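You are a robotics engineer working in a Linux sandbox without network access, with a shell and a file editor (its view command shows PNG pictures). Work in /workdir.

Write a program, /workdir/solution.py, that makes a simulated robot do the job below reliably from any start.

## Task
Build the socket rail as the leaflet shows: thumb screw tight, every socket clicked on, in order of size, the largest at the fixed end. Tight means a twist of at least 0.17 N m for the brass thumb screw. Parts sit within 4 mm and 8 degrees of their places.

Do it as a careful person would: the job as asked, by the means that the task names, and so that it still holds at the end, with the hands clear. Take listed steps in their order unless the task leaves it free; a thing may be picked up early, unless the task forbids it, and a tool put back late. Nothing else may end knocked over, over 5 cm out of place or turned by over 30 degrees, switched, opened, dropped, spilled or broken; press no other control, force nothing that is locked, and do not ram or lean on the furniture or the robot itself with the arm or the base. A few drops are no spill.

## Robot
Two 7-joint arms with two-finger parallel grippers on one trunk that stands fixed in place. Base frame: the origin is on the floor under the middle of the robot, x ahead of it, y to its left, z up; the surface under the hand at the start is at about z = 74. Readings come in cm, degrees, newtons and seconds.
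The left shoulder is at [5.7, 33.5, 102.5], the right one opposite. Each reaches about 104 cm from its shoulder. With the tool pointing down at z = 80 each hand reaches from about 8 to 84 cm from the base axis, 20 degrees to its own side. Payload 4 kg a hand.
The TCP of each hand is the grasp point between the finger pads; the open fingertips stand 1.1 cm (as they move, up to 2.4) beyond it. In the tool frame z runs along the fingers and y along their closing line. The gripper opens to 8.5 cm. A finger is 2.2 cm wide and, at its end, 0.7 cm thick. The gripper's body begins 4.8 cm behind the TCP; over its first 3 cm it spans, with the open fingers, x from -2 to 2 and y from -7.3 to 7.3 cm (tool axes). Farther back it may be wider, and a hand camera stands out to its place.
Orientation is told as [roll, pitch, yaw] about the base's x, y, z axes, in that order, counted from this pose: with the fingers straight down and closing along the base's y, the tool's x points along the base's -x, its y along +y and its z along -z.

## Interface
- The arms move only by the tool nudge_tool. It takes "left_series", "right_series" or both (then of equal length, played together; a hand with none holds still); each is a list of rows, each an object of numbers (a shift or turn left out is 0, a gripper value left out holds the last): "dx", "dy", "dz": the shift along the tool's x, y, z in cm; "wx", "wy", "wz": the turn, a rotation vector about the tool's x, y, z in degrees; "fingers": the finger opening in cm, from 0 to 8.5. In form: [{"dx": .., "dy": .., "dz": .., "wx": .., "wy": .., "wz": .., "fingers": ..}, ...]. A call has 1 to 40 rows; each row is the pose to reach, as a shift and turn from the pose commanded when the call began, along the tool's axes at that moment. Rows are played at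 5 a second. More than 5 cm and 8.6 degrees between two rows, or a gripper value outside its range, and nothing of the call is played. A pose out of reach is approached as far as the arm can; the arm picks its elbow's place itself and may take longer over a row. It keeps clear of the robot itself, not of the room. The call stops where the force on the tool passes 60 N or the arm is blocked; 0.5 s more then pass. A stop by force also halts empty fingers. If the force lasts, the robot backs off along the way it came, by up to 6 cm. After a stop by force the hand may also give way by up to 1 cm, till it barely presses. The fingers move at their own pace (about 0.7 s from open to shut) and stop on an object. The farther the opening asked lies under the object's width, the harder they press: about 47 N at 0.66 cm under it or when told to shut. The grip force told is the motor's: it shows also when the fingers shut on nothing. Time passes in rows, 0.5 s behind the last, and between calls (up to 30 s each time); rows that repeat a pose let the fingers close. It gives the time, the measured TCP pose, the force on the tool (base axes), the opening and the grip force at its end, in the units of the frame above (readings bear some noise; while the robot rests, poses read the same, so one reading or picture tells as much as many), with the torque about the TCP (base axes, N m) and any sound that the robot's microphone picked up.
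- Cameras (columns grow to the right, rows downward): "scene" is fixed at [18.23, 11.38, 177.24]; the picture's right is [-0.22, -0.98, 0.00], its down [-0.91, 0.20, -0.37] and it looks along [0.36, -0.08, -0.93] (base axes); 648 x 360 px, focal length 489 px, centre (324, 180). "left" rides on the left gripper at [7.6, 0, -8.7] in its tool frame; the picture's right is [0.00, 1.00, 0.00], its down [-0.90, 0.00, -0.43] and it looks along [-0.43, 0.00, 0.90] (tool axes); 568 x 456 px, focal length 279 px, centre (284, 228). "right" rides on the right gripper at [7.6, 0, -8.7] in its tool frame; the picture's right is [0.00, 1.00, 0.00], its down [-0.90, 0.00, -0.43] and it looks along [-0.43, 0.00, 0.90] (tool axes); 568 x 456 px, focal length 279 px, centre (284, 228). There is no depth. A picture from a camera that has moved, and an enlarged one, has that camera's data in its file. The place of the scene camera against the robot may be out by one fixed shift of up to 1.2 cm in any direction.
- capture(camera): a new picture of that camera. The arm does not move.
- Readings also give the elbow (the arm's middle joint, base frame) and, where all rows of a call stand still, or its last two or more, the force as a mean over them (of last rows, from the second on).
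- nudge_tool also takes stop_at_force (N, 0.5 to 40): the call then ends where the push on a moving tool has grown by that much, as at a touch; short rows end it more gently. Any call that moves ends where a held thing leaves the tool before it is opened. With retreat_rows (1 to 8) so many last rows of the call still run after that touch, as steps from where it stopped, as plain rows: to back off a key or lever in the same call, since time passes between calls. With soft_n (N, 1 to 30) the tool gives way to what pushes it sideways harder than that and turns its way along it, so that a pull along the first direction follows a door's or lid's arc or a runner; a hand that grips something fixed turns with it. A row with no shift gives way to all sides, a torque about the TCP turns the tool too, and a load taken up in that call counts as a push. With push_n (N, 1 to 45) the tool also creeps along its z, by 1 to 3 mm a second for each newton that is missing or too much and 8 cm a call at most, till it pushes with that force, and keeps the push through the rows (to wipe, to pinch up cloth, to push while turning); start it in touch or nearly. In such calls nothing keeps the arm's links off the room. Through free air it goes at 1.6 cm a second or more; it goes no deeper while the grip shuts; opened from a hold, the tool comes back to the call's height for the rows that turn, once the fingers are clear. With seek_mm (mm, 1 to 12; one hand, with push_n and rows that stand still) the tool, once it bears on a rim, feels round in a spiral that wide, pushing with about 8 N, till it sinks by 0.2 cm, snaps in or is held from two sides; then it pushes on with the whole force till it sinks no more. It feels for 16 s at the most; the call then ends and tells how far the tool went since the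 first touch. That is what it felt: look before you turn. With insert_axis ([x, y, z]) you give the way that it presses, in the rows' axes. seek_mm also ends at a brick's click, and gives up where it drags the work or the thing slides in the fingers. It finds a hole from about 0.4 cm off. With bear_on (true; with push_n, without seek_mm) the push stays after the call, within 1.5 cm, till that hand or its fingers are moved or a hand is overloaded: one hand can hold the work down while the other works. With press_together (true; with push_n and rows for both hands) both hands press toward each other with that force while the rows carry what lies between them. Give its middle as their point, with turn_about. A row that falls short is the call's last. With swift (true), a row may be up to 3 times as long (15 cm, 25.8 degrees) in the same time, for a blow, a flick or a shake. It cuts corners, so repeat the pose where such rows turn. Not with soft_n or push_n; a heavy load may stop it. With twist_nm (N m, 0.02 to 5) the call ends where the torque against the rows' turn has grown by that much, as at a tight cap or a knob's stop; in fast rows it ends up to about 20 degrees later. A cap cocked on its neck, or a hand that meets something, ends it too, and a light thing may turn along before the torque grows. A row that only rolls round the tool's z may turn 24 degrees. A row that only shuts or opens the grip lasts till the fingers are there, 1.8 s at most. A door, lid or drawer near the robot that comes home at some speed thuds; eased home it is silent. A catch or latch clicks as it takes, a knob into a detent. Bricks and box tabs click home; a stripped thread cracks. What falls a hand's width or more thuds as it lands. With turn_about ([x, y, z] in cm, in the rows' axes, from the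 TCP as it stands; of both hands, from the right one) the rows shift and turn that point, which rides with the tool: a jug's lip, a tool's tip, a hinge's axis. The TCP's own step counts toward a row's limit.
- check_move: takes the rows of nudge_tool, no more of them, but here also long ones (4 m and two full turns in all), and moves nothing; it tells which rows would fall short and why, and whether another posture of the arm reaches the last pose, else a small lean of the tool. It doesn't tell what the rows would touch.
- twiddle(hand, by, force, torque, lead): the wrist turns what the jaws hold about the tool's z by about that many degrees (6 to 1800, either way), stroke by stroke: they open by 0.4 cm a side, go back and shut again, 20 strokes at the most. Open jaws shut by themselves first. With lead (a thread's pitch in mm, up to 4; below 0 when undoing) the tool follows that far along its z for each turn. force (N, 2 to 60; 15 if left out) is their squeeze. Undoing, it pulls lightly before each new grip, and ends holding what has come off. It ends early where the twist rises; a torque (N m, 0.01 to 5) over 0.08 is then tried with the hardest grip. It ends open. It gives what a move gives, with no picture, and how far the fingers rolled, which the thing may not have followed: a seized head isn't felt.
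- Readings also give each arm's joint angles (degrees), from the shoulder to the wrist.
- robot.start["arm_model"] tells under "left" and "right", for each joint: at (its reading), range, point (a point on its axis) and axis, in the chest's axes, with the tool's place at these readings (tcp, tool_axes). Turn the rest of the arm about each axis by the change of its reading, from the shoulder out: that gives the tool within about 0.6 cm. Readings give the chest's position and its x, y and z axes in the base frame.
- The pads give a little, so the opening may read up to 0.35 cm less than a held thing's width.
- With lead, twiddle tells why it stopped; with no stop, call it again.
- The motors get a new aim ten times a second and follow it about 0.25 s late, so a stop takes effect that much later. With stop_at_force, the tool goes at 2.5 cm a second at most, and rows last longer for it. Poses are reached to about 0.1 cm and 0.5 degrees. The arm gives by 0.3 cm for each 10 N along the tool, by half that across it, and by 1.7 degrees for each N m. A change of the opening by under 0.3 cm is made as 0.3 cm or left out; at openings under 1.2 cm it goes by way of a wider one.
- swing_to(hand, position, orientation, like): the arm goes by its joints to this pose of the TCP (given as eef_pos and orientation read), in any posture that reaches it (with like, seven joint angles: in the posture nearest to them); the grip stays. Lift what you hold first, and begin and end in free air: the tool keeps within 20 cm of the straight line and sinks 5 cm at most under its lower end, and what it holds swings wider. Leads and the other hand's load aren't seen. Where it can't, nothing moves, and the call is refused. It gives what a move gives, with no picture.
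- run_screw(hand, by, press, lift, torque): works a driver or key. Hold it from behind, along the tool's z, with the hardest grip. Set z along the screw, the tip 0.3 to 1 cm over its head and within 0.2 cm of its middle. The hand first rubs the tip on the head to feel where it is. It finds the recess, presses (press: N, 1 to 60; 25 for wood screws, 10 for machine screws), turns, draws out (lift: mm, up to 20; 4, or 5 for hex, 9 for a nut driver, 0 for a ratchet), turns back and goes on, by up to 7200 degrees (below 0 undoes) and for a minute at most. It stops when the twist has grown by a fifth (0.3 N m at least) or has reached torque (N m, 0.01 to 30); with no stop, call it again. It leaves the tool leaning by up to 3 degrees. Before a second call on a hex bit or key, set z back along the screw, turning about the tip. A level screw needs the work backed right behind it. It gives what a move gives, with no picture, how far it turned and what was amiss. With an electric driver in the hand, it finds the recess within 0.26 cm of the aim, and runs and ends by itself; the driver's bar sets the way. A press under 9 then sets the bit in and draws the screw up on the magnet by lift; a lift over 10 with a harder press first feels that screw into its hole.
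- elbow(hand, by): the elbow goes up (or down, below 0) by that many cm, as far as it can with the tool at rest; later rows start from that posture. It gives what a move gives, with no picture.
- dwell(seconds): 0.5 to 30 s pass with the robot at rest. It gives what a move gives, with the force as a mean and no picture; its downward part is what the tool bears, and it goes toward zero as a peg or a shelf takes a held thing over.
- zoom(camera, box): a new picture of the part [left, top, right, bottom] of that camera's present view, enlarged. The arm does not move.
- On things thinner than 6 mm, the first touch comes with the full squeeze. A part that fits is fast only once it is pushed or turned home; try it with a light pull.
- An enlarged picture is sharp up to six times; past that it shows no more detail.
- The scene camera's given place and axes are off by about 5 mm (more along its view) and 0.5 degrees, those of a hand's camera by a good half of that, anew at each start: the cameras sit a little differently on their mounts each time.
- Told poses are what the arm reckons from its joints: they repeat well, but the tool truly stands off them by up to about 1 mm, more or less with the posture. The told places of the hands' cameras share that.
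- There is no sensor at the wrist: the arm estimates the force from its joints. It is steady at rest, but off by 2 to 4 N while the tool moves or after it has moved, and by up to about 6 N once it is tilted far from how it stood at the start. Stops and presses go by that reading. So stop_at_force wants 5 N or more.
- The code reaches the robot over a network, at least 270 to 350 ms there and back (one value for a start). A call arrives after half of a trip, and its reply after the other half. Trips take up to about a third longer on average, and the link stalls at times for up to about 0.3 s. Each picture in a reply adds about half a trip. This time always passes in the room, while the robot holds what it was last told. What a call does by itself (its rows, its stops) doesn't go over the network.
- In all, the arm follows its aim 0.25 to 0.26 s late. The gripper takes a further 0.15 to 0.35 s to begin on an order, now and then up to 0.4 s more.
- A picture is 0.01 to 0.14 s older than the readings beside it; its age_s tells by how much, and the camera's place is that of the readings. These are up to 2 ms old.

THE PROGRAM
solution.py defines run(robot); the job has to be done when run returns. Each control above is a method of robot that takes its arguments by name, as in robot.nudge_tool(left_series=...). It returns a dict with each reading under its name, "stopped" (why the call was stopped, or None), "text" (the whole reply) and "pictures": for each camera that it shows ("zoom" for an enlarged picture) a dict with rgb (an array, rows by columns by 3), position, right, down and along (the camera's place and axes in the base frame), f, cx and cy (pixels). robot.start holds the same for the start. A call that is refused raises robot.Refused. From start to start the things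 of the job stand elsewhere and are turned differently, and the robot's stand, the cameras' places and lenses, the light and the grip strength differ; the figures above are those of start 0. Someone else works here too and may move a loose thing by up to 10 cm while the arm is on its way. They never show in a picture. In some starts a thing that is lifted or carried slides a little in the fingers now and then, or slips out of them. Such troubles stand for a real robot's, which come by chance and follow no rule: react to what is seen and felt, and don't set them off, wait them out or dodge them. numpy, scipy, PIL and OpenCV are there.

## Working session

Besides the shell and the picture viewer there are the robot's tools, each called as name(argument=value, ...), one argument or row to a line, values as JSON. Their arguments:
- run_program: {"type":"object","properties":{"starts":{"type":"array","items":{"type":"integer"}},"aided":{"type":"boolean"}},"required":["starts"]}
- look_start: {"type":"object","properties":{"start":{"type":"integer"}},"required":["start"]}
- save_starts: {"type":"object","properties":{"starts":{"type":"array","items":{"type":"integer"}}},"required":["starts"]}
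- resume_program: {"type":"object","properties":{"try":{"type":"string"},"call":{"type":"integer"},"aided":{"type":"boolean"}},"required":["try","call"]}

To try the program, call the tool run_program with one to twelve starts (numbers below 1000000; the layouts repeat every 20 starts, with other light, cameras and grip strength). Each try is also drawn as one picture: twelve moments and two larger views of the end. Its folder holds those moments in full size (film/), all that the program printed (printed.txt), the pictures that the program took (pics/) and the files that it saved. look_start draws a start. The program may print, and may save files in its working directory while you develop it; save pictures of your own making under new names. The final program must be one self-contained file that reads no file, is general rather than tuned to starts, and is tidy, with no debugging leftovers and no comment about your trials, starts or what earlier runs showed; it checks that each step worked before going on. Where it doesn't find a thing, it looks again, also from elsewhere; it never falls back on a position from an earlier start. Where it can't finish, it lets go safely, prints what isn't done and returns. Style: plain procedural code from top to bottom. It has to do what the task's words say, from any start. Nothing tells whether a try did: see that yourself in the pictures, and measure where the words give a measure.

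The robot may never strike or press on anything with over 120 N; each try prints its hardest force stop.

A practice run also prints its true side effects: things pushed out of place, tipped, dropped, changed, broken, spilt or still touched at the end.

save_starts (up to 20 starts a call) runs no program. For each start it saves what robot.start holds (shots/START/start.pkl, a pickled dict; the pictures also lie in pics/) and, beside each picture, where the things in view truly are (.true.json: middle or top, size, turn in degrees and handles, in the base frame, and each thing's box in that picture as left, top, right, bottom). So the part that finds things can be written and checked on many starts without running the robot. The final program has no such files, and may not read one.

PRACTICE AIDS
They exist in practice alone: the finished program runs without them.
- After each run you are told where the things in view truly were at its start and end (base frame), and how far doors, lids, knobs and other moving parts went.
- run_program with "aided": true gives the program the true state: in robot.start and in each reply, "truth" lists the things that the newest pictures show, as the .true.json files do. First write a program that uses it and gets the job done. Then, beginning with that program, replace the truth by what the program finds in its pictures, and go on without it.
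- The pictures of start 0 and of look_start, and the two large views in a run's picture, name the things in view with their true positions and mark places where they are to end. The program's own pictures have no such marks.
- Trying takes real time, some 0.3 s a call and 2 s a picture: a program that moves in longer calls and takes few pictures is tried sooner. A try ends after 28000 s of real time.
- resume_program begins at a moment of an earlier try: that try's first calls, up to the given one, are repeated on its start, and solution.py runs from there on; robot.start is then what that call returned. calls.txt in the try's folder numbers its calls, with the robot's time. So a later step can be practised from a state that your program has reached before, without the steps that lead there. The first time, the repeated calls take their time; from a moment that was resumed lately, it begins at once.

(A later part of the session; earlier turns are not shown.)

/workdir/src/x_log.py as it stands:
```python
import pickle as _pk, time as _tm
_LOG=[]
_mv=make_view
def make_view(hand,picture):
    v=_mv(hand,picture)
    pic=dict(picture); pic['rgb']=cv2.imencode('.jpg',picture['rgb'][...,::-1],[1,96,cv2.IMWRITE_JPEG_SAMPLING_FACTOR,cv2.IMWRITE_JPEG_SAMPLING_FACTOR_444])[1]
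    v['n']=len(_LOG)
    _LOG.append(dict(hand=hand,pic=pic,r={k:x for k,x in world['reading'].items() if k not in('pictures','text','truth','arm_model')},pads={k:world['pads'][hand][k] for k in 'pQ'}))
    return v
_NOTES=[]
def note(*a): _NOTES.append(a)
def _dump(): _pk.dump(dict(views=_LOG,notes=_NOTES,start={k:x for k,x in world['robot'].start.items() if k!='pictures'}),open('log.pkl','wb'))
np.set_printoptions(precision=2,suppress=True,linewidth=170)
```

View /workdir/m2.png

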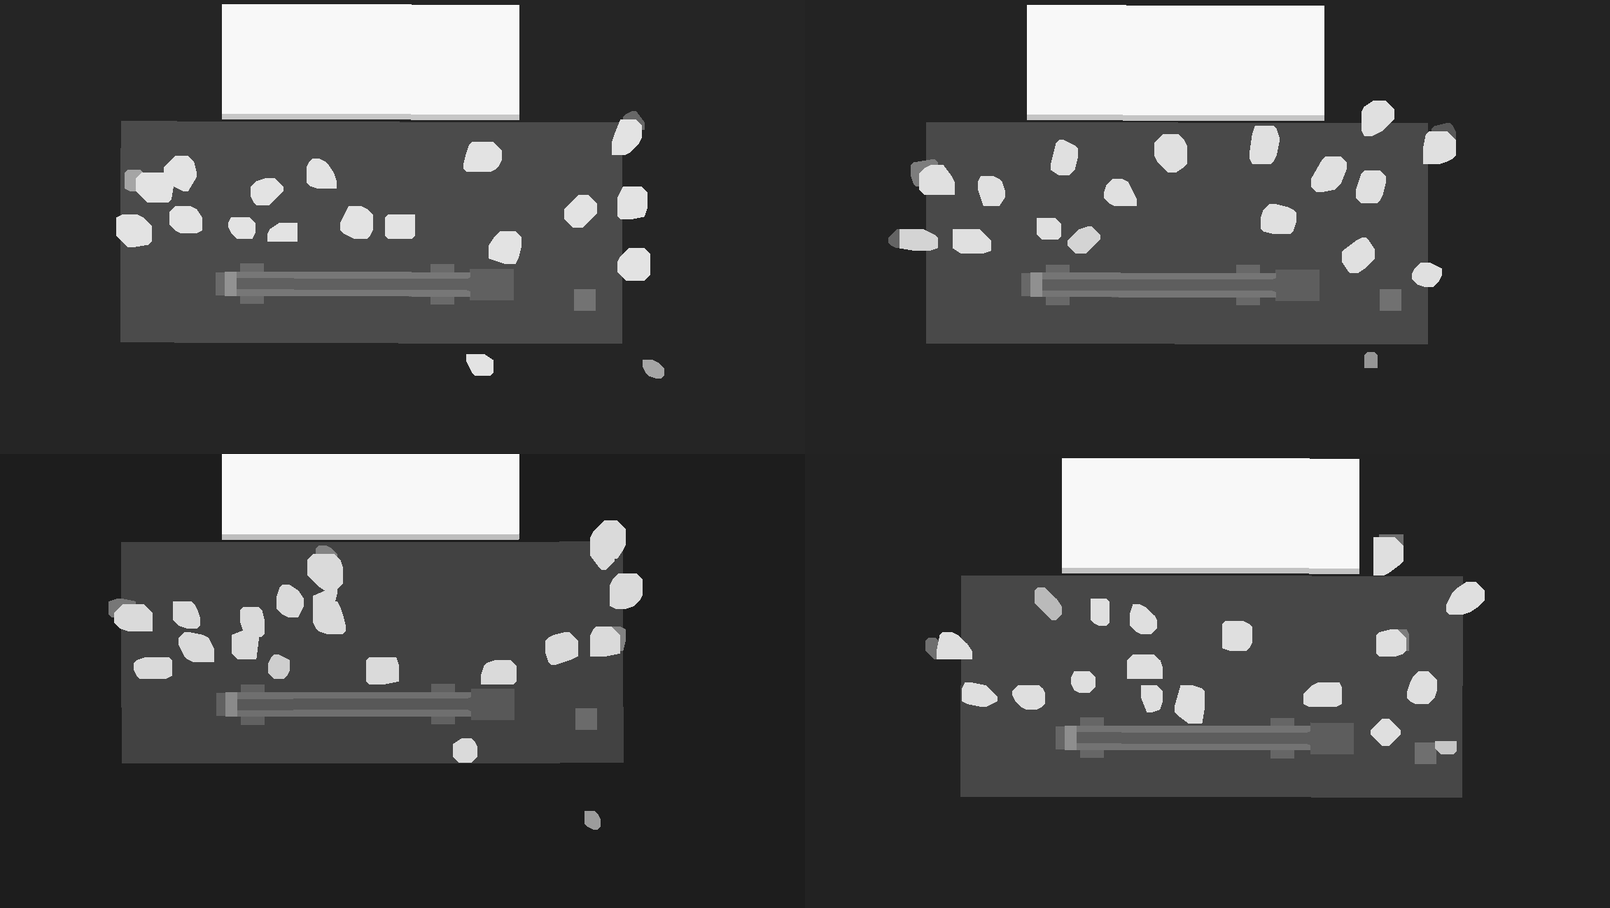

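```bash
cd /workdir && ls && cat exp.sh && cat src/p1_geom.py src/p2_shapes.py src/p3_arm.py
```

```text
dev.py
e1.py
e2.py
e3.py
e4.py
e5.py
e6.py
e7.py
e8.py
e9.py
exp.sh
lg.py
m1.png
m2.png
m3.png
mont.py
pics
runs
sc0.png
sc10.png
shots
shp.py
solution.py
src
start0
t1.py
t10.py
t11.py
t12.py
t13.py
t14.py
t15.py
t16.py
t2.py
t3.py
t4.py
t5.py
t6.py
t7.py
t8.py
t9.py
tmp.pkl
#!/bin/bash
cat src/p[0-9]*.py src/x_log.py $@ > solution.py
"""Builds the socket rail: eight clips, the stop, the thumb screw, then the sockets by size.

Lengths are in cm, angles in degrees. A pose is a place p and a matrix Q whose columns are
the axes of the tool or part, both in the base frame.
"""
import cv2
import numpy as np
from scipy import ndimage
from scipy.spatial import ConvexHull
from scipy.spatial.transform import Rotation

X, Y, Z = np.eye(3)
FINGERS_DOWN = np.diag([-1.0, 1.0, -1.0])
HANDS = ('left', 'right')
SIDE = {'left': 1, 'right': -1}
world = {}


class Setback(Exception):
    """A step did not work out."""


# ---------------------------------------------------------------- geometry

def unit(v):
    v = np.asarray(v, float)
    return v / (np.linalg.norm(v, axis=-1, keepdims=True) + 1e-12)


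def turn(axis, degrees=1.0):
    """The rotation by so many degrees for each unit of the axis' length."""
    return Rotation.from_rotvec(np.asarray(axis, float) * degrees, degrees=True).as_matrix()


def turn_of(Q):
    return Rotation.from_matrix(Q).as_rotvec(degrees=True)


def angle(a, b):
    return float(np.degrees(np.arccos(np.clip(unit(a) @ unit(b), -1, 1))))


def heading(v):
    return float(np.degrees(np.arctan2(v[1], v[0])))


def wrap(degrees, period=360):
    return (degrees + period / 2) % period - period / 2


def frame(z, y):
    """Axes with the given z, and y as near to the given one as can be."""
    z = unit(z)
    x = unit(np.cross(y, z))
    return np.stack([x, np.cross(z, x), z], 1)


def pointing_down(yaw, tilt=0.0):
    """The tool's axes; a positive tilt leans the wrist away from the camera's side."""
    return turn(Z, yaw) @ turn(Y, tilt) @ FINGERS_DOWN


def block(xs, ys, zs):
    return np.array([[x, y, z] for x in xs for y in ys for z in zs], float)


def slab(length, width, corner, zs):
    """The corners of a centred box whose upright edges are cut off."""
    a, b = length / 2, width / 2
    return np.vstack([block((-a, a), (corner - b, b - corner), zs),
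                      block((corner - a, a - corner), (-b, b), zs)])


def ring(radius, z, sides=40):
    a = np.arange(sides) * 2 * np.pi / sides
    return np.stack([radius * np.cos(a), radius * np.sin(a), np.full(sides, float(z))], 1)


def lathe(*profile):
    return np.vstack([ring(radius, z) for radius, z in profile])


def depth_in(planes, points):
    """How far each point lies inside a union of convex pieces; negative outside."""
    return -(points @ planes[..., :3].transpose(0, 2, 1) + planes[:, None, :, 3]).max(2).min(0)


def make_shape(pieces, marks=(), spacing=0.12):
    """A union of convex pieces, with points along its edges and along marked loops."""
    planes, lines = [], []
    for piece in pieces:
        hull = ConvexHull(piece)
        normals = hull.equations[:, :3]
        planes.append(hull.equations[np.unique(hull.equations.round(4), axis=0, return_index=True)[1]])
        for i, others in enumerate(hull.neighbors):
            for j in others[others > i]:
                if normals[i] @ normals[j] < 0.9999:
                    a, b = piece[np.intersect1d(hull.simplices[i], hull.simplices[j])]
                    lines.append((a, b, normals[i], normals[j], normals[i] @ normals[j] < 0.88))
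    for loop, normal in marks:
        lines += [(a, b, normal, normal, True) for a, b in zip(loop, np.roll(loop, 1, 0))]
    most = max(map(len, planes))
    planes = np.array([np.resize(p, (most, 4)) for p in planes])
    rows = []
    for a, b, n1, n2, sharp in lines:
        count = max(1, round(np.linalg.norm(b - a) / spacing))
        rows += [np.r_[a + (b - a) * (k + 0.5) / count, unit(b - a), n1, n2, sharp] for k in range(count)]
    rows = np.array(rows)
    real = depth_in(planes, rows[:, :3]) < 0.005
    for n, other in ((rows[:, 6:9], rows[:, 9:12]), (rows[:, 9:12], rows[:, 6:9])):
        slant = other - n * (n * other).sum(1, keepdims=True)
        beyond = rows[:, :3] + 0.03 * unit(slant)
        seam = (depth_in(planes, beyond - 0.01 * n) > 0.005) & (depth_in(planes, beyond + 0.01 * n) < -0.005)
        real &= ~(seam & (np.linalg.norm(slant, axis=1) > 0.5))
    return {'pieces': pieces, 'planes': planes, 'edges': rows[real]}


# ---------------------------------------------------------------- the kit and its bench
# A part's origin is the middle of its underside, and its z points up when it is mounted.
# The rail's origin is its open end on the board, and its x points to the fixed end.

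COUNTS = {'clip': 8, 'stop': 1, 'screw': 1, 'socket': 8}
COLOURS = {'clip': 'red', 'stop': 'dark', 'screw': 'brass', 'socket': 'dark'}
HEIGHTS = {'clip': 2.5, 'stop': 2.2, 'screw': 4.4, 'socket': 3.8}
CLIP_LENGTH, PLATE_TOP, SOCKET_RADIUS = 3.8, 1.2, 1.4
RAIL_LENGTH, RAIL_FLOOR, THREAD_AT, THREAD_DEPTH = 33.4, 0.7, 1.45, 0.4
BOARD_THICKNESS, BOARD_HEIGHT = 1.2, 75.2


def runner(length):
    """Foot, neck and plate of a part that slides in the rail."""
    return [slab(min(length, 3.7), 2.48, 0.2, (0, 0.43)),
            slab(min(length, 3.75), 1.2, 0, (0.43, 0.83)), slab(length, 2.8, 0.24, (0.83, PLATE_TOP))]


STUD = np.vstack([slab(1.24, 1.24, 0, (PLATE_TOP, 2.32)), slab(0.92, 0.92, 0, (2.5,))])
SCREW_HEAD = [lathe((0.65, 2.6), (0.65, 3.2)), lathe((1.22, 3.2), (1.22, 4.29), (1.11, 4.4))]
SHAPES = {
    'clip': make_shape(runner(CLIP_LENGTH) + [STUD]),
    'stop': make_shape(runner(2.7) + [slab(2.2, 2.4, 0, (PLATE_TOP, 2.2))], [(ring(0.385, 2.2, 20), Z)]),
    'screw': make_shape([lathe((0.23, 0), (0.29, 0.06), (0.29, 2.6))] + SCREW_HEAD),
    'screw head': make_shape(SCREW_HEAD),
    'socket': make_shape([lathe((SOCKET_RADIUS - 0.1, 0), (SOCKET_RADIUS, 0.1),
                                (SOCKET_RADIUS, 3.7), (SOCKET_RADIUS - 0.1, 3.8))]),
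}

LIPS = [np.array([[x, side * y, z] for z in (1.22, 1.43)
                  for x, y in ((0, 1.7), (RAIL_LENGTH, 1.7), (RAIL_LENGTH, 0.85), (0.5, 0.85), (0, 1.03))])
        for side in (1, -1)]
WALLS = [block((0, RAIL_LENGTH), (side * 1.7, side * 1.48), (RAIL_FLOOR, 1.22)) for side in (1, -1)]
PROFILE = [block((0, RAIL_LENGTH + 1.6), (-1.7, 1.7), (0, RAIL_FLOOR))] + WALLS + LIPS
END_CAP = block((RAIL_LENGTH, RAIL_LENGTH + 1.6), (-1.7, 1.7), (RAIL_FLOOR, 2.3))
LOADING_BLOCK = block((-6.2, -0.04), (-2.2, 2.2), (0, RAIL_FLOOR))
SHAPES['rail'] = make_shape(PROFILE + [END_CAP, LOADING_BLOCK],
                            [(ring(0.3, RAIL_FLOOR, 16) + THREAD_AT * X, Z)], spacing=0.25)

NEST = [block(xs, (side * 1.75, side * 2.85), (0, 1.0)) for xs in ((2.3, 5.6), (29.5, 32.8)) for side in (1, -1)]
NEST.append(block((35.0, 36.3), (-1.6, 1.6), (0, 1.0)))
HOLDER = block((-17.95, -14.95), (0.65, 3.65), (0, 1.3))
BOARD = block((-21.7, 49.9), (-23.2, 8.4), (-BOARD_THICKNESS, 0))
TABLE = block((-45.7, 74.3), (-43.8, 34.2), (-BOARD_THICKNESS - 1, -BOARD_THICKNESS))
LEAFLET = [block((-6.9, 35.5), (-23.6 - 0.2 * z, -40), (-BOARD_THICKNESS, z + 4)) for z in range(0, 25, 4)]
SIDE_WALL = block((74.5, 110), (-70, 70), (-BOARD_THICKNESS, 120))


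def fingertip(opening):
    """How far the fingertips stand beyond the TCP."""
    return np.sqrt(5.7 ** 2 - (opening / 2 - 0.55) ** 2) - 3.27


def gripper_pieces(opening):
    """The fingers and their linkage, in the tool's axes."""
    tip, y = fingertip(opening), opening / 2
    pieces = []
    for side in (1, -1):
        for sections in (((0.81, y, y + 0.66, tip), (1.1, y, y + 0.66, tip - 0.29)),
                         ((1.1, y, y + 0.66, tip - 0.29), (1.1, y, y + 0.66, tip - 3.75)),
                         ((0.75, y + 0.66, y + 1.22, tip - 0.6), (0.75, y + 0.66, y + 1.35, tip - 3.75)),
                         ((1.35, y, y + 1.4, tip - 3.5), (1.4, y, y + 2.9, tip - 4.6)),
                         ((1.7, y * 0.8, y + 2.9, tip - 4.6), (1.95, 0, 7.3, -7.3))):
            faces = [block((-x, x), (side * a, side * b), (z,)) for x, a, b, z in sections]
            pieces.append(np.stack(faces, 1).reshape(8, 3))
    return pieces + [block((-2, 2), (-3.7, 3.7), (-4.8, -10))]


WRIST_PIECES = [block((-2, 2), (-7.3, 7.3), (-7.3, -9.5)), block((-5.2, -2), (-1.5, 1.5), (-8.3, -12)),
                block((2, 9.6), (-1.6, 1.6), (-8.2, -11.6)), block((0, 8), (-4.5, 4.5), (-13.3, -16.7)),
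                block((-4.2, 4.2), (-4.2, 4.2), (-10, -28))]


def pad_shape(opening):
    a = np.linspace(0, np.pi / 2, 7)
    tip = fingertip(opening) - 0.01
    outline = [(side * (0.61 + 0.49 * np.cos(t)), tip - 0.49 + 0.49 * np.sin(t)) for side in (1, -1) for t in a]
    outline += [(side * 1.1, tip - 3.75) for side in (1, -1)]
    return make_shape([np.array([[x, side * (opening / 2 + y), z] for x, z in outline for y in (0, 0.66)])
                       for side in (1, -1)])


def stretched(part):
    return part['Q'] * [part.get('wide', 1), part.get('wide', 1), 1]


def placed(part, points):
    return np.asarray(points, float) @ stretched(part).T + part['p']


def pieces_of(part):
    return [placed(part, piece) for piece in part['shape']['pieces']]


def middle(part):
    return placed(part, Z * (3.6 if part['kind'] == 'screw' else HEIGHTS.get(part['kind'], 0) / 2))


def new_part(kind, centre, Q, wide=1.0):
    part = {'kind': kind, 'colour': COLOURS[kind], 'shape': SHAPES[kind], 'p': np.zeros(3), 'Q': Q, 'wide': wide}
    return dict(part, p=centre - middle(part))


def tilt_of(part):
    return angle(part['Q'][:, 2], Z)


# ---------------------------------------------------------------- the arms

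def make_arm(start, hand):
    model = start['arm_model'][hand]
    chest, origin = np.array(start['chest axes'], float).T, np.array(start['chest position'])
    return {'at': np.array(model['at']), 'range': np.array(model['range']),
            'axis': unit(model['axis'] @ chest.T), 'point': model['point'] @ chest.T + origin,
            'tcp': chest @ model['tcp'] + origin, 'Q': turn(turn_of(chest @ np.array(model['tool_axes']).T))}


def forward(hand, q):
    """For rows of joint angles: the tool's poses, and the joints' places and axes."""
    arm = world['arms'][hand]
    change = np.atleast_2d(q) - arm['at']
    R, shift = np.tile(np.eye(3), (len(change), 1, 1)), 0
    places, axes = [], []
    for j in range(7):
        places.append(R @ arm['point'][j] + shift)
        axes.append(R @ arm['axis'][j])
        R = R @ turn(change[:, j, None] * arm['axis'][j])
        shift = places[-1] - R @ arm['point'][j]
    return R @ arm['tcp'] + shift, R @ arm['Q'], np.stack(places, 1), np.stack(axes, 1)


def inverse(hand, p, Q, q):
    """Joint angles near q that reach the poses, and which of them are usable."""
    q, freedom = np.array(q, float), np.array([1, 1, 0.05, 1, 1, 1, 1])
    for _ in range(12):
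        now, R, places, axes = forward(hand, q)
        error = np.c_[(p - now) / 30, np.radians(turn_of(Q @ R.transpose(0, 2, 1)))]
        if np.abs(error).max() < 1e-4:
            break
        J = np.concatenate([np.cross(axes, now[:, None] - places) / 30, axes], 2) * freedom[:, None]
        step = (J @ np.linalg.solve(J.transpose(0, 2, 1) @ J + 1e-4 * np.eye(6), error[..., None]))[..., 0] * freedom
        q += np.degrees(step / np.maximum(1, np.abs(step).max(1, keepdims=True) / 0.4))
    low, high = world['arms'][hand]['range'].T
    return q, (np.abs(error).max(1) < 2e-3) & (q > low + 4).all(1) & (q < high - 4).all(1) & (q[:, 3] > 12)


def postures(hand, p, Q, swivel=0.0):
    """Elbow-up joint angles for the poses, the elbow swung inward by swivel, and which are usable."""
    tcp, upright, places, axes = (v[0] for v in forward(hand, np.zeros(7)))
    upper, fore, tool_length = np.diff([places[1, 2], places[3, 2], places[5, 2], tcp[2]])
    wrist = p - tool_length * Q[:, :, 2] - places[1]
    span, along = np.minimum(np.linalg.norm(wrist, axis=1, keepdims=True), upper + fore - 0.1), unit(wrist)
    up = unit(Z - along[:, 2:] * along)
    swivel = np.radians(SIDE[hand] * swivel)
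    foot = (upper ** 2 - fore ** 2 + span ** 2) / (2 * span)
    rise = np.sqrt(np.maximum(upper ** 2 - foot ** 2, 1e-4))
    z = unit(foot * along + rise * (np.cos(swivel) * up + np.sin(swivel) * np.cross(along, up)))
    forearm = unit(span * along - upper * z)
    y = unit(np.cross(z, forearm))
    shoulder = np.stack([np.cross(y, z), y, z], 2)
    bend = np.degrees(np.arccos(np.clip((z * forearm).sum(1), -1, 1)))
    rest = (shoulder @ turn(bend[:, None] * Y)).transpose(0, 2, 1) @ Q @ upright.T
    q = np.c_[Rotation.from_matrix(shoulder).as_euler('ZYZ', degrees=True), bend,
              Rotation.from_matrix(rest).as_euler('ZYZ', degrees=True)]
    for flipped, j in ((np.abs(q[:, 2]) > 90, 0), (np.abs(q[:, 4]) > 115, 4)):
        q[flipped, j:j + 3] = q[flipped, j:j + 3] * [1, -1, 1] + [180, 0, 180]
    q, usable = inverse(hand, p, Q, wrap(q * np.sign(axes.sum(1))))
    return q, usable & (np.abs(q[:, 5]) > 12) & (np.abs(q[:, 5]) < 110) & (np.abs(q[:, 6]) < 165)


def command(name, **arguments):
    try:
        reply = getattr(world['robot'], name)(**arguments)
    except world['robot'].Refused as refusal:
        raise Setback(f'{name} was refused: {refusal}')
    if 'left_eef_pos' in reply:
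        world['reading'] = reply
    return reply


def reading(hand, name):
    return np.array(world['reading'][f'{hand}_{name}'], float)


def tool(hand):
    Q = Rotation.from_euler('xyz', reading(hand, 'orientation'), degrees=True).as_matrix()
    return reading(hand, 'eef_pos'), Q @ FINGERS_DOWN


def nudge(hand, p, Q=None, step=3.0, **options):
    """Moves the tool along a straight line."""
    here, axes = tool(hand)
    way = np.r_[(p - here) @ axes, np.zeros(3) if Q is None else turn_of(axes.T @ Q)]
    count = int(min(39, max(np.linalg.norm(way[:3]) / step, np.linalg.norm(way[3:]) / 7))) + 1
    rows = [dict(zip(('dx', 'dy', 'dz', 'wx', 'wy', 'wz'), (way * (k + 1) / count).tolist())) for k in range(count)]
    return command('nudge_tool', **{hand + '_series': rows}, **options)


def settle(hand, p, Q):
    """Brings the tool exactly to a pose in free air."""
    for _ in range(3):
        here, axes = tool(hand)
        if np.linalg.norm(p - here) > 0.05 or np.linalg.norm(turn_of(axes.T @ Q)) > 0.5:
            nudge(hand, p, Q, stop_at_force=15)
    if np.linalg.norm(p - tool(hand)[0]) > 0.3:
        raise Setback('the hand did not reach its pose')


def set_fingers(hand, opening):
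    command('nudge_tool', **{hand + '_series': [{'fingers': float(np.clip(opening, 0, 8.5))}]})
    return float(reading(hand, 'grip_width'))


def swing(hand, p, Q, q):
    orientation = Rotation.from_matrix(Q @ FINGERS_DOWN).as_euler('xyz', degrees=True)
    reply = command('swing_to', hand=hand, position=p.tolist(), orientation=orientation.tolist(), like=q.tolist())
    if np.linalg.norm(p - tool(hand)[0]) > 1.0:
        raise Setback(f'the {hand} arm fell short: {reply["stopped"]}')
```

```bash
cd /workdir && cat src/p4_view.py src/p5_fit.py
```

```text
# ---------------------------------------------------------------- pictures

MOUNT = np.array([7.644, 0, -8.707])
MOUNT_AXES = unit([[0, 1, 0], [-0.903, 0, -0.43], [-0.43, 0, 0.903]])


def make_view(hand, picture):
    """A picture of a hand's camera, with the camera's pose corrected by its calibration."""
    told = turn(turn_of(np.array([picture['right'], picture['down'], picture['along']])))
    Q = told.T @ MOUNT_AXES
    p = picture['position'] - Q @ MOUNT
    pads = world['pads'][hand]
    view = {'rgb': picture['rgb'], 'f': picture['f'], 'centre': np.array([picture['cx'], picture['cy']]) - 0.5,
            'eye': p + Q @ pads['Q'].T @ (MOUNT - pads['p']), 'axes': MOUNT_AXES @ pads['Q'] @ Q.T, 'tool': (p, Q),
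            'soft': cv2.GaussianBlur(picture['rgb'].astype(np.float32), (0, 0), 0.9), 'maps': {}}
    gripper = [piece @ Q.T + p for piece in gripper_pieces(reading(hand, 'grip_width'))]
    clear = ~silhouette(view, gripper[:3] + gripper[5:8], 0.06) & ~silhouette(view, gripper[3:5] + gripper[8:], 0.2)
    view['clear'] = np.pad(clear[3:-3, 3:-3], 3).astype(np.float32)
    return view


def wide_view(hand):
    return make_view(hand, command('capture', camera=hand)['pictures'][hand])


def close_view(hand, place, radius):
    """An enlarged picture of what lies within radius of a place."""
    whole = world['robot'].start['pictures'][hand]
    size = np.array(whole['rgb'].shape[1::-1])
    p, Q = tool(hand)
    pixel, depth = project({'eye': p + Q @ MOUNT, 'axes': MOUNT_AXES @ Q.T, 'f': whole['f'],
                            'centre': np.array([whole['cx'], whole['cy']])}, place)
    half = size * np.clip(whole['f'] * radius / depth / size[1], 1 / 12, 1 / 2)
    pixel = np.clip(pixel, half, size - half)
    reply = command('zoom', camera=hand, box=np.r_[pixel - half, pixel + half].tolist())
    return make_view(hand, reply['pictures']['zoom'])


def project(view, points):
    """Pixels (column, row) and depths of points."""
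    v = (points - view['eye']) @ view['axes'].T
    depth = np.maximum(v[..., 2], 0.5)
    return view['f'] * v[..., :2] / depth[..., None] + view['centre'], depth


def on_level(view, pixels, z):
    """Where the rays through pixels meet the height z."""
    rays = np.c_[(pixels - view['centre']) / view['f'], np.ones(len(pixels))] @ view['axes']
    return view['eye'] + rays * ((z - view['eye'][2]) / np.minimum(rays[:, 2], -1e-3))[:, None]


def sample(image, pixels):
    """The image's values at pixels, zero outside it."""
    flat = np.asarray(pixels, np.float32).reshape(-1, 2)
    rows = np.pad(flat, ((0, 256 - len(flat) % 256), (0, 0))).reshape(-1, 256, 2)
    values = cv2.remap(image, rows, None, cv2.INTER_LINEAR).reshape((-1,) + image.shape[2:])
    return values[:len(flat)].reshape(pixels.shape[:-1] + image.shape[2:])


def silhouette(view, pieces, margin=0.0):
    """The pixels that convex pieces cover, with a margin in cm."""
    image = np.zeros(view['rgb'].shape[:2], np.uint8)
    for piece in pieces:
        ahead = (piece - view['eye']) @ view['axes'][2] - 1.0
        crossings = [a + (b - a) * da / (da - db) for a, da in zip(piece[ahead < 0], ahead[ahead < 0])
                     for b, db in zip(piece[ahead > 0], ahead[ahead > 0])]
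        if (ahead > 0).any():
            pixels, depth = project(view, np.vstack([piece[ahead > 0]] + crossings))
            outline = cv2.convexHull(np.round(pixels * 8).astype(np.int32))
            cv2.fillConvexPoly(image, outline, 1, shift=3)
            if margin:
                cv2.polylines(image, [outline], True, 1, 1 + int(2 * margin * view['f'] / depth.mean()), shift=3)
    return image > 0


def disc(radius):
    return cv2.getStructuringElement(cv2.MORPH_ELLIPSE, (2 * int(round(radius)) + 1,) * 2)


def brightness(view):
    """Each pixel's brightness as a share of the bench's around it."""
    if 'brightness' not in view['maps']:
        level = view['soft'] @ np.float32([1.1, 0.4, -0.5])
        bench = np.percentile(level[view['clear'] > 0], 65)
        per_cm = view['f'] / max(8.0, view['eye'][2] - BOARD_HEIGHT)
        around = cv2.resize(np.where(view['clear'] > 0, np.minimum(level, bench), 0.8 * bench).astype(np.float32),
                            None, fx=1 / 8, fy=1 / 8, interpolation=cv2.INTER_AREA)
        around = cv2.blur(cv2.morphologyEx(around, cv2.MORPH_CLOSE, disc(per_cm * 3.5 / 8)), (5, 5))
        view['maps']['brightness'] = level / (1 + np.maximum(cv2.resize(around, level.shape[::-1]), 0.7 * bench))
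    return view['maps']['brightness']


def colour_mask(view, colour):
    if colour not in view['maps']:
        r, g, b = view['soft'].transpose(2, 0, 1)
        masks = {'red': r - g - np.abs(g - b) > 0.2 * (r + 15), 'blue': b - r > 0.4 * (b + 20),
                 'brass': (g - b > 0.33 * (r + 15)) & (r > 0.9 * g)}
        plain = ~(masks['red'] | masks['blue'] | masks['brass'])
        coolness = (b + 5) / (r + 5)
        coolness /= np.percentile(coolness[plain & (view['clear'] > 0) & (brightness(view) > 0.7) & (coolness < 1.15)], 80)
        masks['dark'] = plain & (brightness(view) < np.interp(coolness, (0.95, 1.12), (0.3, 0.65)))
        per_cm = view['f'] / max(8.0, view['eye'][2] - BOARD_HEIGHT)
        for name, mask in masks.items():
            mask = cv2.morphologyEx(cv2.medianBlur(mask.astype(np.uint8), 3), cv2.MORPH_CLOSE, disc(0.2 * per_cm))
            if name == 'dark':
                mask = cv2.morphologyEx(mask, cv2.MORPH_OPEN, disc(0.12 * per_cm))
            _, gaps, stats, _ = cv2.connectedComponentsWithStats(1 - mask, connectivity=4)
            view['maps'][name] = (mask > 0) | (stats[:, cv2.CC_STAT_AREA] < 1.2 * per_cm ** 2)[gaps]
    return view['maps'][colour]


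def border_map(view, colour):
    """The distance in pixels to the border of a colour; negative inside."""
    if (colour, 'border') not in view['maps']:
        mask = colour_mask(view, colour).astype(np.uint8)
        outside, inside = (np.minimum(cv2.distanceTransform(m, cv2.DIST_L2, 5), 500) for m in (1 - mask, mask))
        view['maps'][colour, 'border'] = np.where(mask, 0.5 - inside, outside - 0.5).astype(np.float32)
    return view['maps'][colour, 'border']


# ---------------------------------------------------------------- fitting shapes to pictures

LEVEL = (0, 0, 0, 1e5, 1e5, 0, 1e4)


def seen_edges(view, part, every=1):
    """The edge points of a part that a view shows, and how each moves with the part's pose."""
    shape, M = part['shape'], stretched(part)
    edges = shape['edges'][::every]
    ray = np.linalg.solve(M, view['eye'] - part['p']) - edges[:, :3]
    front1, front2 = (edges[:, 6:9] * ray).sum(1) > 0, (edges[:, 9:12] * ray).sum(1) > 0
    keep = (front1 ^ front2) | (front1 & front2 & (edges[:, 12] > 0))
    edges, ray, contour = edges[keep], ray[keep], (front1 ^ front2)[keep]
    normals = shape['planes'][..., :3].transpose(0, 2, 1)
    rate = ray @ normals + 1e-9
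    reach = -(edges[:, :3] @ normals + shape['planes'][:, None, :, 3] + 0.004) / rate
    enter, leave = np.where(rate < 0, reach, -9).max(2), np.where(rate > 0, reach, 9).min(2)
    points = edges[:, :3] @ M.T + part['p']
    pixels, depth = project(view, points)
    keep = ~((enter < leave) & (leave > 0)).any(0)
    keep &= sample(view['clear'], pixels) > 0.99
    edges, points, pixels, depth = edges[keep], points[keep], pixels[keep], depth[keep]
    outline = (contour & ~(enter < leave).any(0))[keep]
    across = unit(np.cross(points - view['eye'], edges[:, 3:6] @ M.T))
    across *= np.where((across * ((edges[:, 6:9] + edges[:, 9:12]) @ M.T)).sum(1) < 0, -1, 1)[:, None]
    normal = across @ view['axes'][:2].T
    size = np.linalg.norm(normal, axis=1, keepdims=True)
    across = across / size
    widening = (across * ((edges[:, :3] * [1, 1, 0]) @ part['Q'].T)).sum(1)
    moves = np.c_[across, np.cross(points - part['p'], across), widening]
    return {'pixels': pixels, 'normal': normal / size, 'cm': depth / view['f'], 'outline': outline, 'moves': moves}


def mask_gaps(view, part, seen, reach):
    """How far outside each outline point the border of the part's colour lies."""
    gaps = -sample(border_map(view, part['colour']), seen['pixels']) * seen['cm']
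    return gaps, seen['outline'] / (1 + (gaps / np.where(gaps > 0, reach / 2, reach)) ** 2)


def edge_gaps(view, part, seen, reach):
    """How far outside each edge point the picture has an edge, and how clear that is."""
    step = max(0.5, reach / seen['cm'].mean() / 12)
    half = max(5, int(reach / seen['cm'].mean() / step) + 2)
    offsets = np.arange(-half, half + 1) * step
    pixels = seen['pixels'][:, None] + offsets[:, None] * seen['normal'][:, None]
    across = sample(view['soft'], pixels)
    change = across[:, 2:] - across[:, :-2]
    strength = np.linalg.norm(change, axis=2) / (step ** 0.5 * (across.mean((1, 2))[:, None] + 25))
    if part['colour']:
        border = sample(border_map(view, part['colour']), pixels[:, 1:-1])
        leaving = (np.gradient(border, axis=1) > 0) * np.exp(-(border * seen['cm'][:, None] / 0.15) ** 2)
        strength *= np.where(seen['outline'][:, None], 0.15 + 0.85 * leaving, 1)
    peak = np.zeros(strength.shape, bool)
    peak[:, 1:-1] = (strength[:, 1:-1] > strength[:, :-2]) & (strength[:, 1:-1] >= strength[:, 2:])
    best = (peak * np.sqrt(strength) * np.exp(-(offsets[1:-1] / offsets[-1]) ** 2)).argmax(1)
    best = np.clip(best, 1, strength.shape[1] - 2)
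    index = np.arange(len(best))
    before, top, after = (strength[index, best + k] for k in (-1, 0, 1))
    shift = np.clip((after - before) / (2 * (2 * top - before - after) + 1e-6), -0.5, 0.5)
    gaps = (offsets[best + 1] + shift * step) * seen['cm']
    clear = peak[index, best] * top ** 2 / (top ** 2 + 0.07 ** 2)
    return gaps, clear / (1 + (gaps / np.maximum(reach / 3, 0.6 * seen['cm'])) ** 2)


def fit(views, part, reaches, coarse=False, held=(0, 0, 0, 0, 0, 0, 1e4), slack=0.02):
    """Moves a part until its edges lie on the pictures' edges.

    held tells how firmly shift, turn and width are to stay; each view may give by about slack.
    The result's 'match' is the share of the outline that was found, 'detail' that of the inner edges.
    """
    part = dict(part)
    count = 7 + 2 * len(views)
    prior = np.r_[held, np.full(count - 7, (0.003 / slack) ** 2)]
    moved = np.zeros(count)
    for reach in reaches:
        H, g, outer, inner = np.diag(prior + 2e-3), -prior * moved, [], []
        for k, view in enumerate(views):
            own = slice(7 + 2 * k, 9 + 2 * k)
            view = dict(view, eye=view['eye'] - moved[own] @ view['axes'][:2])
            seen = seen_edges(view, part, 3 if coarse else 1)
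            if seen['outline'].sum() < 4:
                continue
            gaps, weights = (mask_gaps if coarse else edge_gaps)(view, part, seen, reach)
            outer.append(weights[seen['outline']].mean())
            inner.append(weights[~seen['outline']].sum() / (1 + (~seen['outline']).sum()))
            weights = weights * np.where(seen['outline'], 1, 0.6 if reach < 0.09 else 0.1) / seen['outline'].sum()
            J = np.zeros((len(gaps), count))
            J[:, :7], J[:, own] = seen['moves'], seen['normal']
            H += (J.T * weights) @ J
            g += J.T @ (weights * gaps)
        step = np.linalg.solve(H, g)
        step /= max(1, np.linalg.norm(step[3:6]) / 0.35)
        moved += step
        part.update(p=part['p'] + step[:3], Q=turn(np.degrees(step[3:6])) @ part['Q'],
                    wide=part.get('wide', 1) + step[6], give=moved[7:],
                    match=np.mean(outer) if outer else 0.0, detail=np.mean(inner) if inner else 0.0)
    return part
```

```bash
cd /workdir && cat src/p6_find.py
```

```text
# ---------------------------------------------------------------- finding things in pictures

def calibrate(views):
    """The pose at which a camera sees the pads of its open fingers, in the tool's axes."""
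    views = [dict(view, eye=MOUNT, axes=MOUNT_AXES, clear=np.ones_like(view['clear'])) for view in views]
    pads = {'Q': np.eye(3), 'colour': None, 'shape': pad_shape(8.52)}
    shifts = np.vstack([np.zeros(3), np.eye(3) * 0.3, np.eye(3) * -0.3, block((-0.3, 0.3), (-0.2, 0.2), (-0.3, 0.3))])
    tries = [fit(views, dict(pads, p=shift), [0.3, 0.3, 0.2, 0.2, 0.1, 0.1, 0.05], held=(0, 0, 0, 3, 3, 3, 1e4), slack=1e-4)
             for shift in shifts]
    return fit(views, max(tries, key=lambda t: t['match']), [0.05, 0.04, 0.03, 0.03], slack=1e-4)


def find_rail(views):
    """The rail's pose: the long blue bar, with the dark cap at one end."""
    grid = np.stack(np.meshgrid(np.arange(25, 85, 0.2), np.arange(-55, 55, 0.2), [BOARD_HEIGHT + 1.1]), -1)[:, :, 0]
    seen, blue = 0, 0
    for view in views:
        pixels = project(view, grid)[0]
        seen = seen + sample(view['clear'], pixels)
        blue = blue + sample(view['clear'] * colour_mask(view, 'blue'), pixels)
    count, labels = cv2.connectedComponents(cv2.morphologyEx(np.uint8(blue > 0.5 * seen + 0.1), cv2.MORPH_CLOSE, disc(4)))
    if count < 2:
        return None
    points = grid[labels == 1 + np.bincount(labels.ravel())[1:].argmax()]
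    centre = points.mean(0)
    along = np.linalg.svd(points - centre, full_matrices=False)[2][0]
    low, high = np.percentile((points - centre) @ along, (0.2, 99.8))
    if abs(high - low - RAIL_LENGTH) > 3:
        return None
    shade = [np.median([brightness(view)[tuple(np.int32(pixel[::-1]))] for view in views
                        for pixel in project(view, centre + along * end[:, None])[0]
                        if sample(view['clear'], pixel[None])[0] > 0.99] or [1])
             for end in (low - np.array([0.4, 0.8, 1.2]), high + np.array([0.4, 0.8, 1.2]))]
    along, start = (along, low) if shade[1] < shade[0] else (-along, -high)
    rail = {'p': centre + along * start - 1.1 * Z, 'Q': turn(Z, heading(along)), 'colour': None, 'shape': SHAPES['rail']}
    rail = max((fit(views, dict(rail, p=rail['p'] + shift), [0.6, 0.5, 0.4, 0.3, 0.3, 0.2], held=LEVEL, slack=0.005)
                for shift in (0, 0.4 * along, -0.4 * along, 0.5 * Z, -0.5 * Z)), key=lambda t: t['match'])
    return rail if rail['match'] > 0.25 else None


def on_bench(*pieces):
    return [placed(world['rail'], piece) for piece in pieces]


def hull_of(views, colour, voxels, accounted):
    """Which voxels the views agree to be of a colour that nothing known accounts for."""
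    votes, vetoes, seen = np.zeros((3, len(voxels)))
    for view, taken in zip(views, accounted):
        if 'bench' not in view['maps']:
            open_view = silhouette(view, on_bench(TABLE)) & ~silhouette(view, on_bench(*LEAFLET)) & (view['clear'] > 0)
            things = np.uint8(sum(colour_mask(view, name) for name in ('red', 'dark', 'brass', 'blue')) > 0)
            things = cv2.dilate(things, disc(0.2 * view['f'] / (view['eye'][2] - BOARD_HEIGHT)))
            view['maps']['bench'] = open_view, open_view & (things == 0)
        open_view, bare = view['maps']['bench']
        own = open_view & colour_mask(view, colour) & ~taken
        found = sample(np.float32(np.dstack([own, bare, open_view])), project(view, voxels)[0])
        votes, vetoes, seen = votes + found[:, 0], vetoes + found[:, 1], seen + found[:, 2]
    return (votes > np.maximum(0.45 * seen, min(1.5, len(views) - 0.5))) & (vetoes < 0.2 * seen)


def orientations(kind, usual):
    """Starting turns for a fit: the ways in which a kind usually lies, or all the others."""
    if kind == 'socket':
        lists = [(0, 0, 0)] + [(a, 90, 0) for a in range(0, 180, 36)], [(a, 50, 0) for a in range(0, 360, 60)]
    elif kind == 'screw':
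        lists = ([(a, 90, 0) for a in range(0, 360, 45)],
                 [(0, 0, 0), (0, 180, 0)] + [(a, b, 0) for a in range(0, 360, 60) for b in (50, 130)])
    else:
        lists = ([(a, 0, 0) for a in range(0, 180, 45)],
                 [(a, b, c) for a in range(0, 360, 45) for b in (40, 95, 135) for c in (0, 90)]
                 + [(a, 180, 0) for a in range(0, 180, 45)])
    return Rotation.from_euler('ZYZ', lists[not usual], degrees=True).as_matrix()


def best_shape(views, kinds, seed):
    """The part of one of the kinds whose outline best fits the colour around a seed."""
    shown = [view for view in views if sample(view['clear'], project(view, seed + block((-1, 1), (-1, 1), (0,)))[0]).min() > 0]
    shown = sorted(shown or views, key=lambda view: np.linalg.norm(view['eye'] - seed) / view['f'])[:4]
    tries = []
    for usual in (True, False):
        for kind in kinds:
            held = (0, 0, 0, 0.01, 0.01, 0.01, 0.05 if kind == 'socket' else 1e4)
            for Q in orientations(kind, usual):
                part = dict(new_part(kind, seed, Q), shape=SHAPES['screw head' if kind == 'screw' else kind], held=held)
                tries.append(fit(shown, part, [1.0, 0.7, 0.5, 0.4], True, held, 0.002))
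        tries = [t for t in tries if 0.7 < t['wide'] < 1.35 and np.linalg.norm(middle(t) - seed) < 2.5]
        tries = sorted(tries, key=lambda t: -t['match'])
        leaders = [t for kind in kinds for t in [t for t in tries if t['kind'] == kind][:2 if usual else 5]]
        leaders = [fit(shown, t, [0.4, 0.3, 0.3, 0.25, 0.2, 0.2], True, t['held'], 0.005) for t in leaders]
        best = max(leaders, key=lambda t: t['match'], default=None)
        if best and best['match'] > 0.82:
            break
    return best and dict(best, shape=SHAPES[best['kind']], views=shown)


def hex_end_up(part, views):
    """The socket turned so that its z points to the end with the printed size; 'legible' if that is clear."""
    sides, heights = ring(SOCKET_RADIUS, 0, 60), np.arange(0.45, 3.4, 0.1)
    light = np.zeros(len(heights))
    for view in views:
        points = placed(part, sides[:, None] + heights[:, None] * Z)
        facing = (unit(view['eye'] - points[:, 15]) * unit(sides @ part['Q'].T)).sum(1) > 0.25
        pixels = project(view, points[facing])[0]
        shade = sample(brightness(view), pixels)
        printed = np.clip(shade - np.median(shade[:, 9:21], axis=1, keepdims=True) - 0.1, 0, 0.2)
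        light += (printed * sample(view['clear'], pixels).min(1, keepdims=True)).sum(0)
    ends = light[:8].sum(), light[-8:].sum()
    if ends[0] > ends[1]:
        part = dict(part, p=placed(part, HEIGHTS['socket'] * Z), Q=part['Q'] @ turn(X, 180))
    return dict(part, legible=max(ends) > 1 + 3 * min(ends))


def find_parts(views, centre, radius, sharp):
    """What lies loose within radius of a place. What is not told in sharp views stays a 'lump' of its colour."""
    pitch = 0.4
    span = np.arange(-radius, radius, pitch)
    ground = np.stack(np.meshgrid(centre[0] + span, centre[1] + span, world['rail']['p'][2:], indexing='ij'), -1)[:, :, 0]
    on_table = (ground - world['rail']['p']) @ world['rail']['Q']
    inside = ((on_table > TABLE.min(0) + 2) & (on_table < TABLE.max(0) - 2))[..., :2].all(2)
    inside &= np.linalg.norm((ground - centre)[..., :2], axis=2) < radius
    cells = np.repeat(np.argwhere(inside), 15, 0)
    voxels = ground[tuple(cells.T)] + np.tile(np.arange(15) * pitch - 0.9, inside.sum())[:, None] * Z
    free = clearance(height_map(0, loose=False), voxels) > 0.15
    cells, voxels = cells[free], voxels[free]
    known = on_bench(END_CAP) + [piece for part in world['mounted'] for piece in pieces_of(part)]
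    accounted = [silhouette(view, known, 0.3) for view in views]
    found = []
    for colour, least in (('red', 1.5), ('brass', 0.8), ('dark', 2.0)):
        alive = np.flatnonzero(hull_of(views, colour, voxels, accounted))
        for _ in range(20):
            thickness = np.zeros(inside.shape)
            np.add.at(thickness, tuple(cells[alive].T), 1)
            peak = np.unravel_index(ndimage.gaussian_filter(thickness, 1.8).argmax(), inside.shape)
            apart = np.linalg.norm(cells[alive] - peak, axis=1) * pitch
            if (apart < 1.7).sum() * pitch ** 3 < least:
                break
            seed = voxels[alive[apart < 1.7]].mean(0)
            part = sharp and best_shape(views, [kind for kind in COLOURS if COLOURS[kind] == colour], seed)
            if part and part['match'] > 0.5:
                alive = alive[apart > 1.2]
                accounted = [taken | silhouette(view, pieces_of(part), 0.25) for view, taken in zip(views, accounted)]
                alive = alive[hull_of(views, colour, voxels[alive], accounted)]
            else:
                lump = voxels[alive[apart < 2.8]] - seed
                lump = (lump[:, None] + block((-0.3, 0.3), (-0.3, 0.3), (0.2,))).reshape(-1, 3)
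                part = {'kind': 'lump', 'colour': colour, 'p': seed, 'Q': np.eye(3), 'shape': {'pieces': [lump]}}
                alive = alive[apart > 2.8]
            found.append(part)
    return found


def sharpen(part, views):
    """A roughly posed part, fitted closely to the edges in the views."""
    held = (0, 0, 0, 0, 0, 0, 0 if part['kind'] == 'socket' else 1e4)
    part = dict(part, colour=None if part['kind'] == 'screw' else part['colour'])
    part = dict(fit(views, part, [0.3, 0.25, 0.2, 0.15, 0.12, 0.1, 0.08, 0.08], held=held, slack=0.03),
                colour=COLOURS[part['kind']])
    return hex_end_up(part, views) if part['kind'] == 'socket' else part
```

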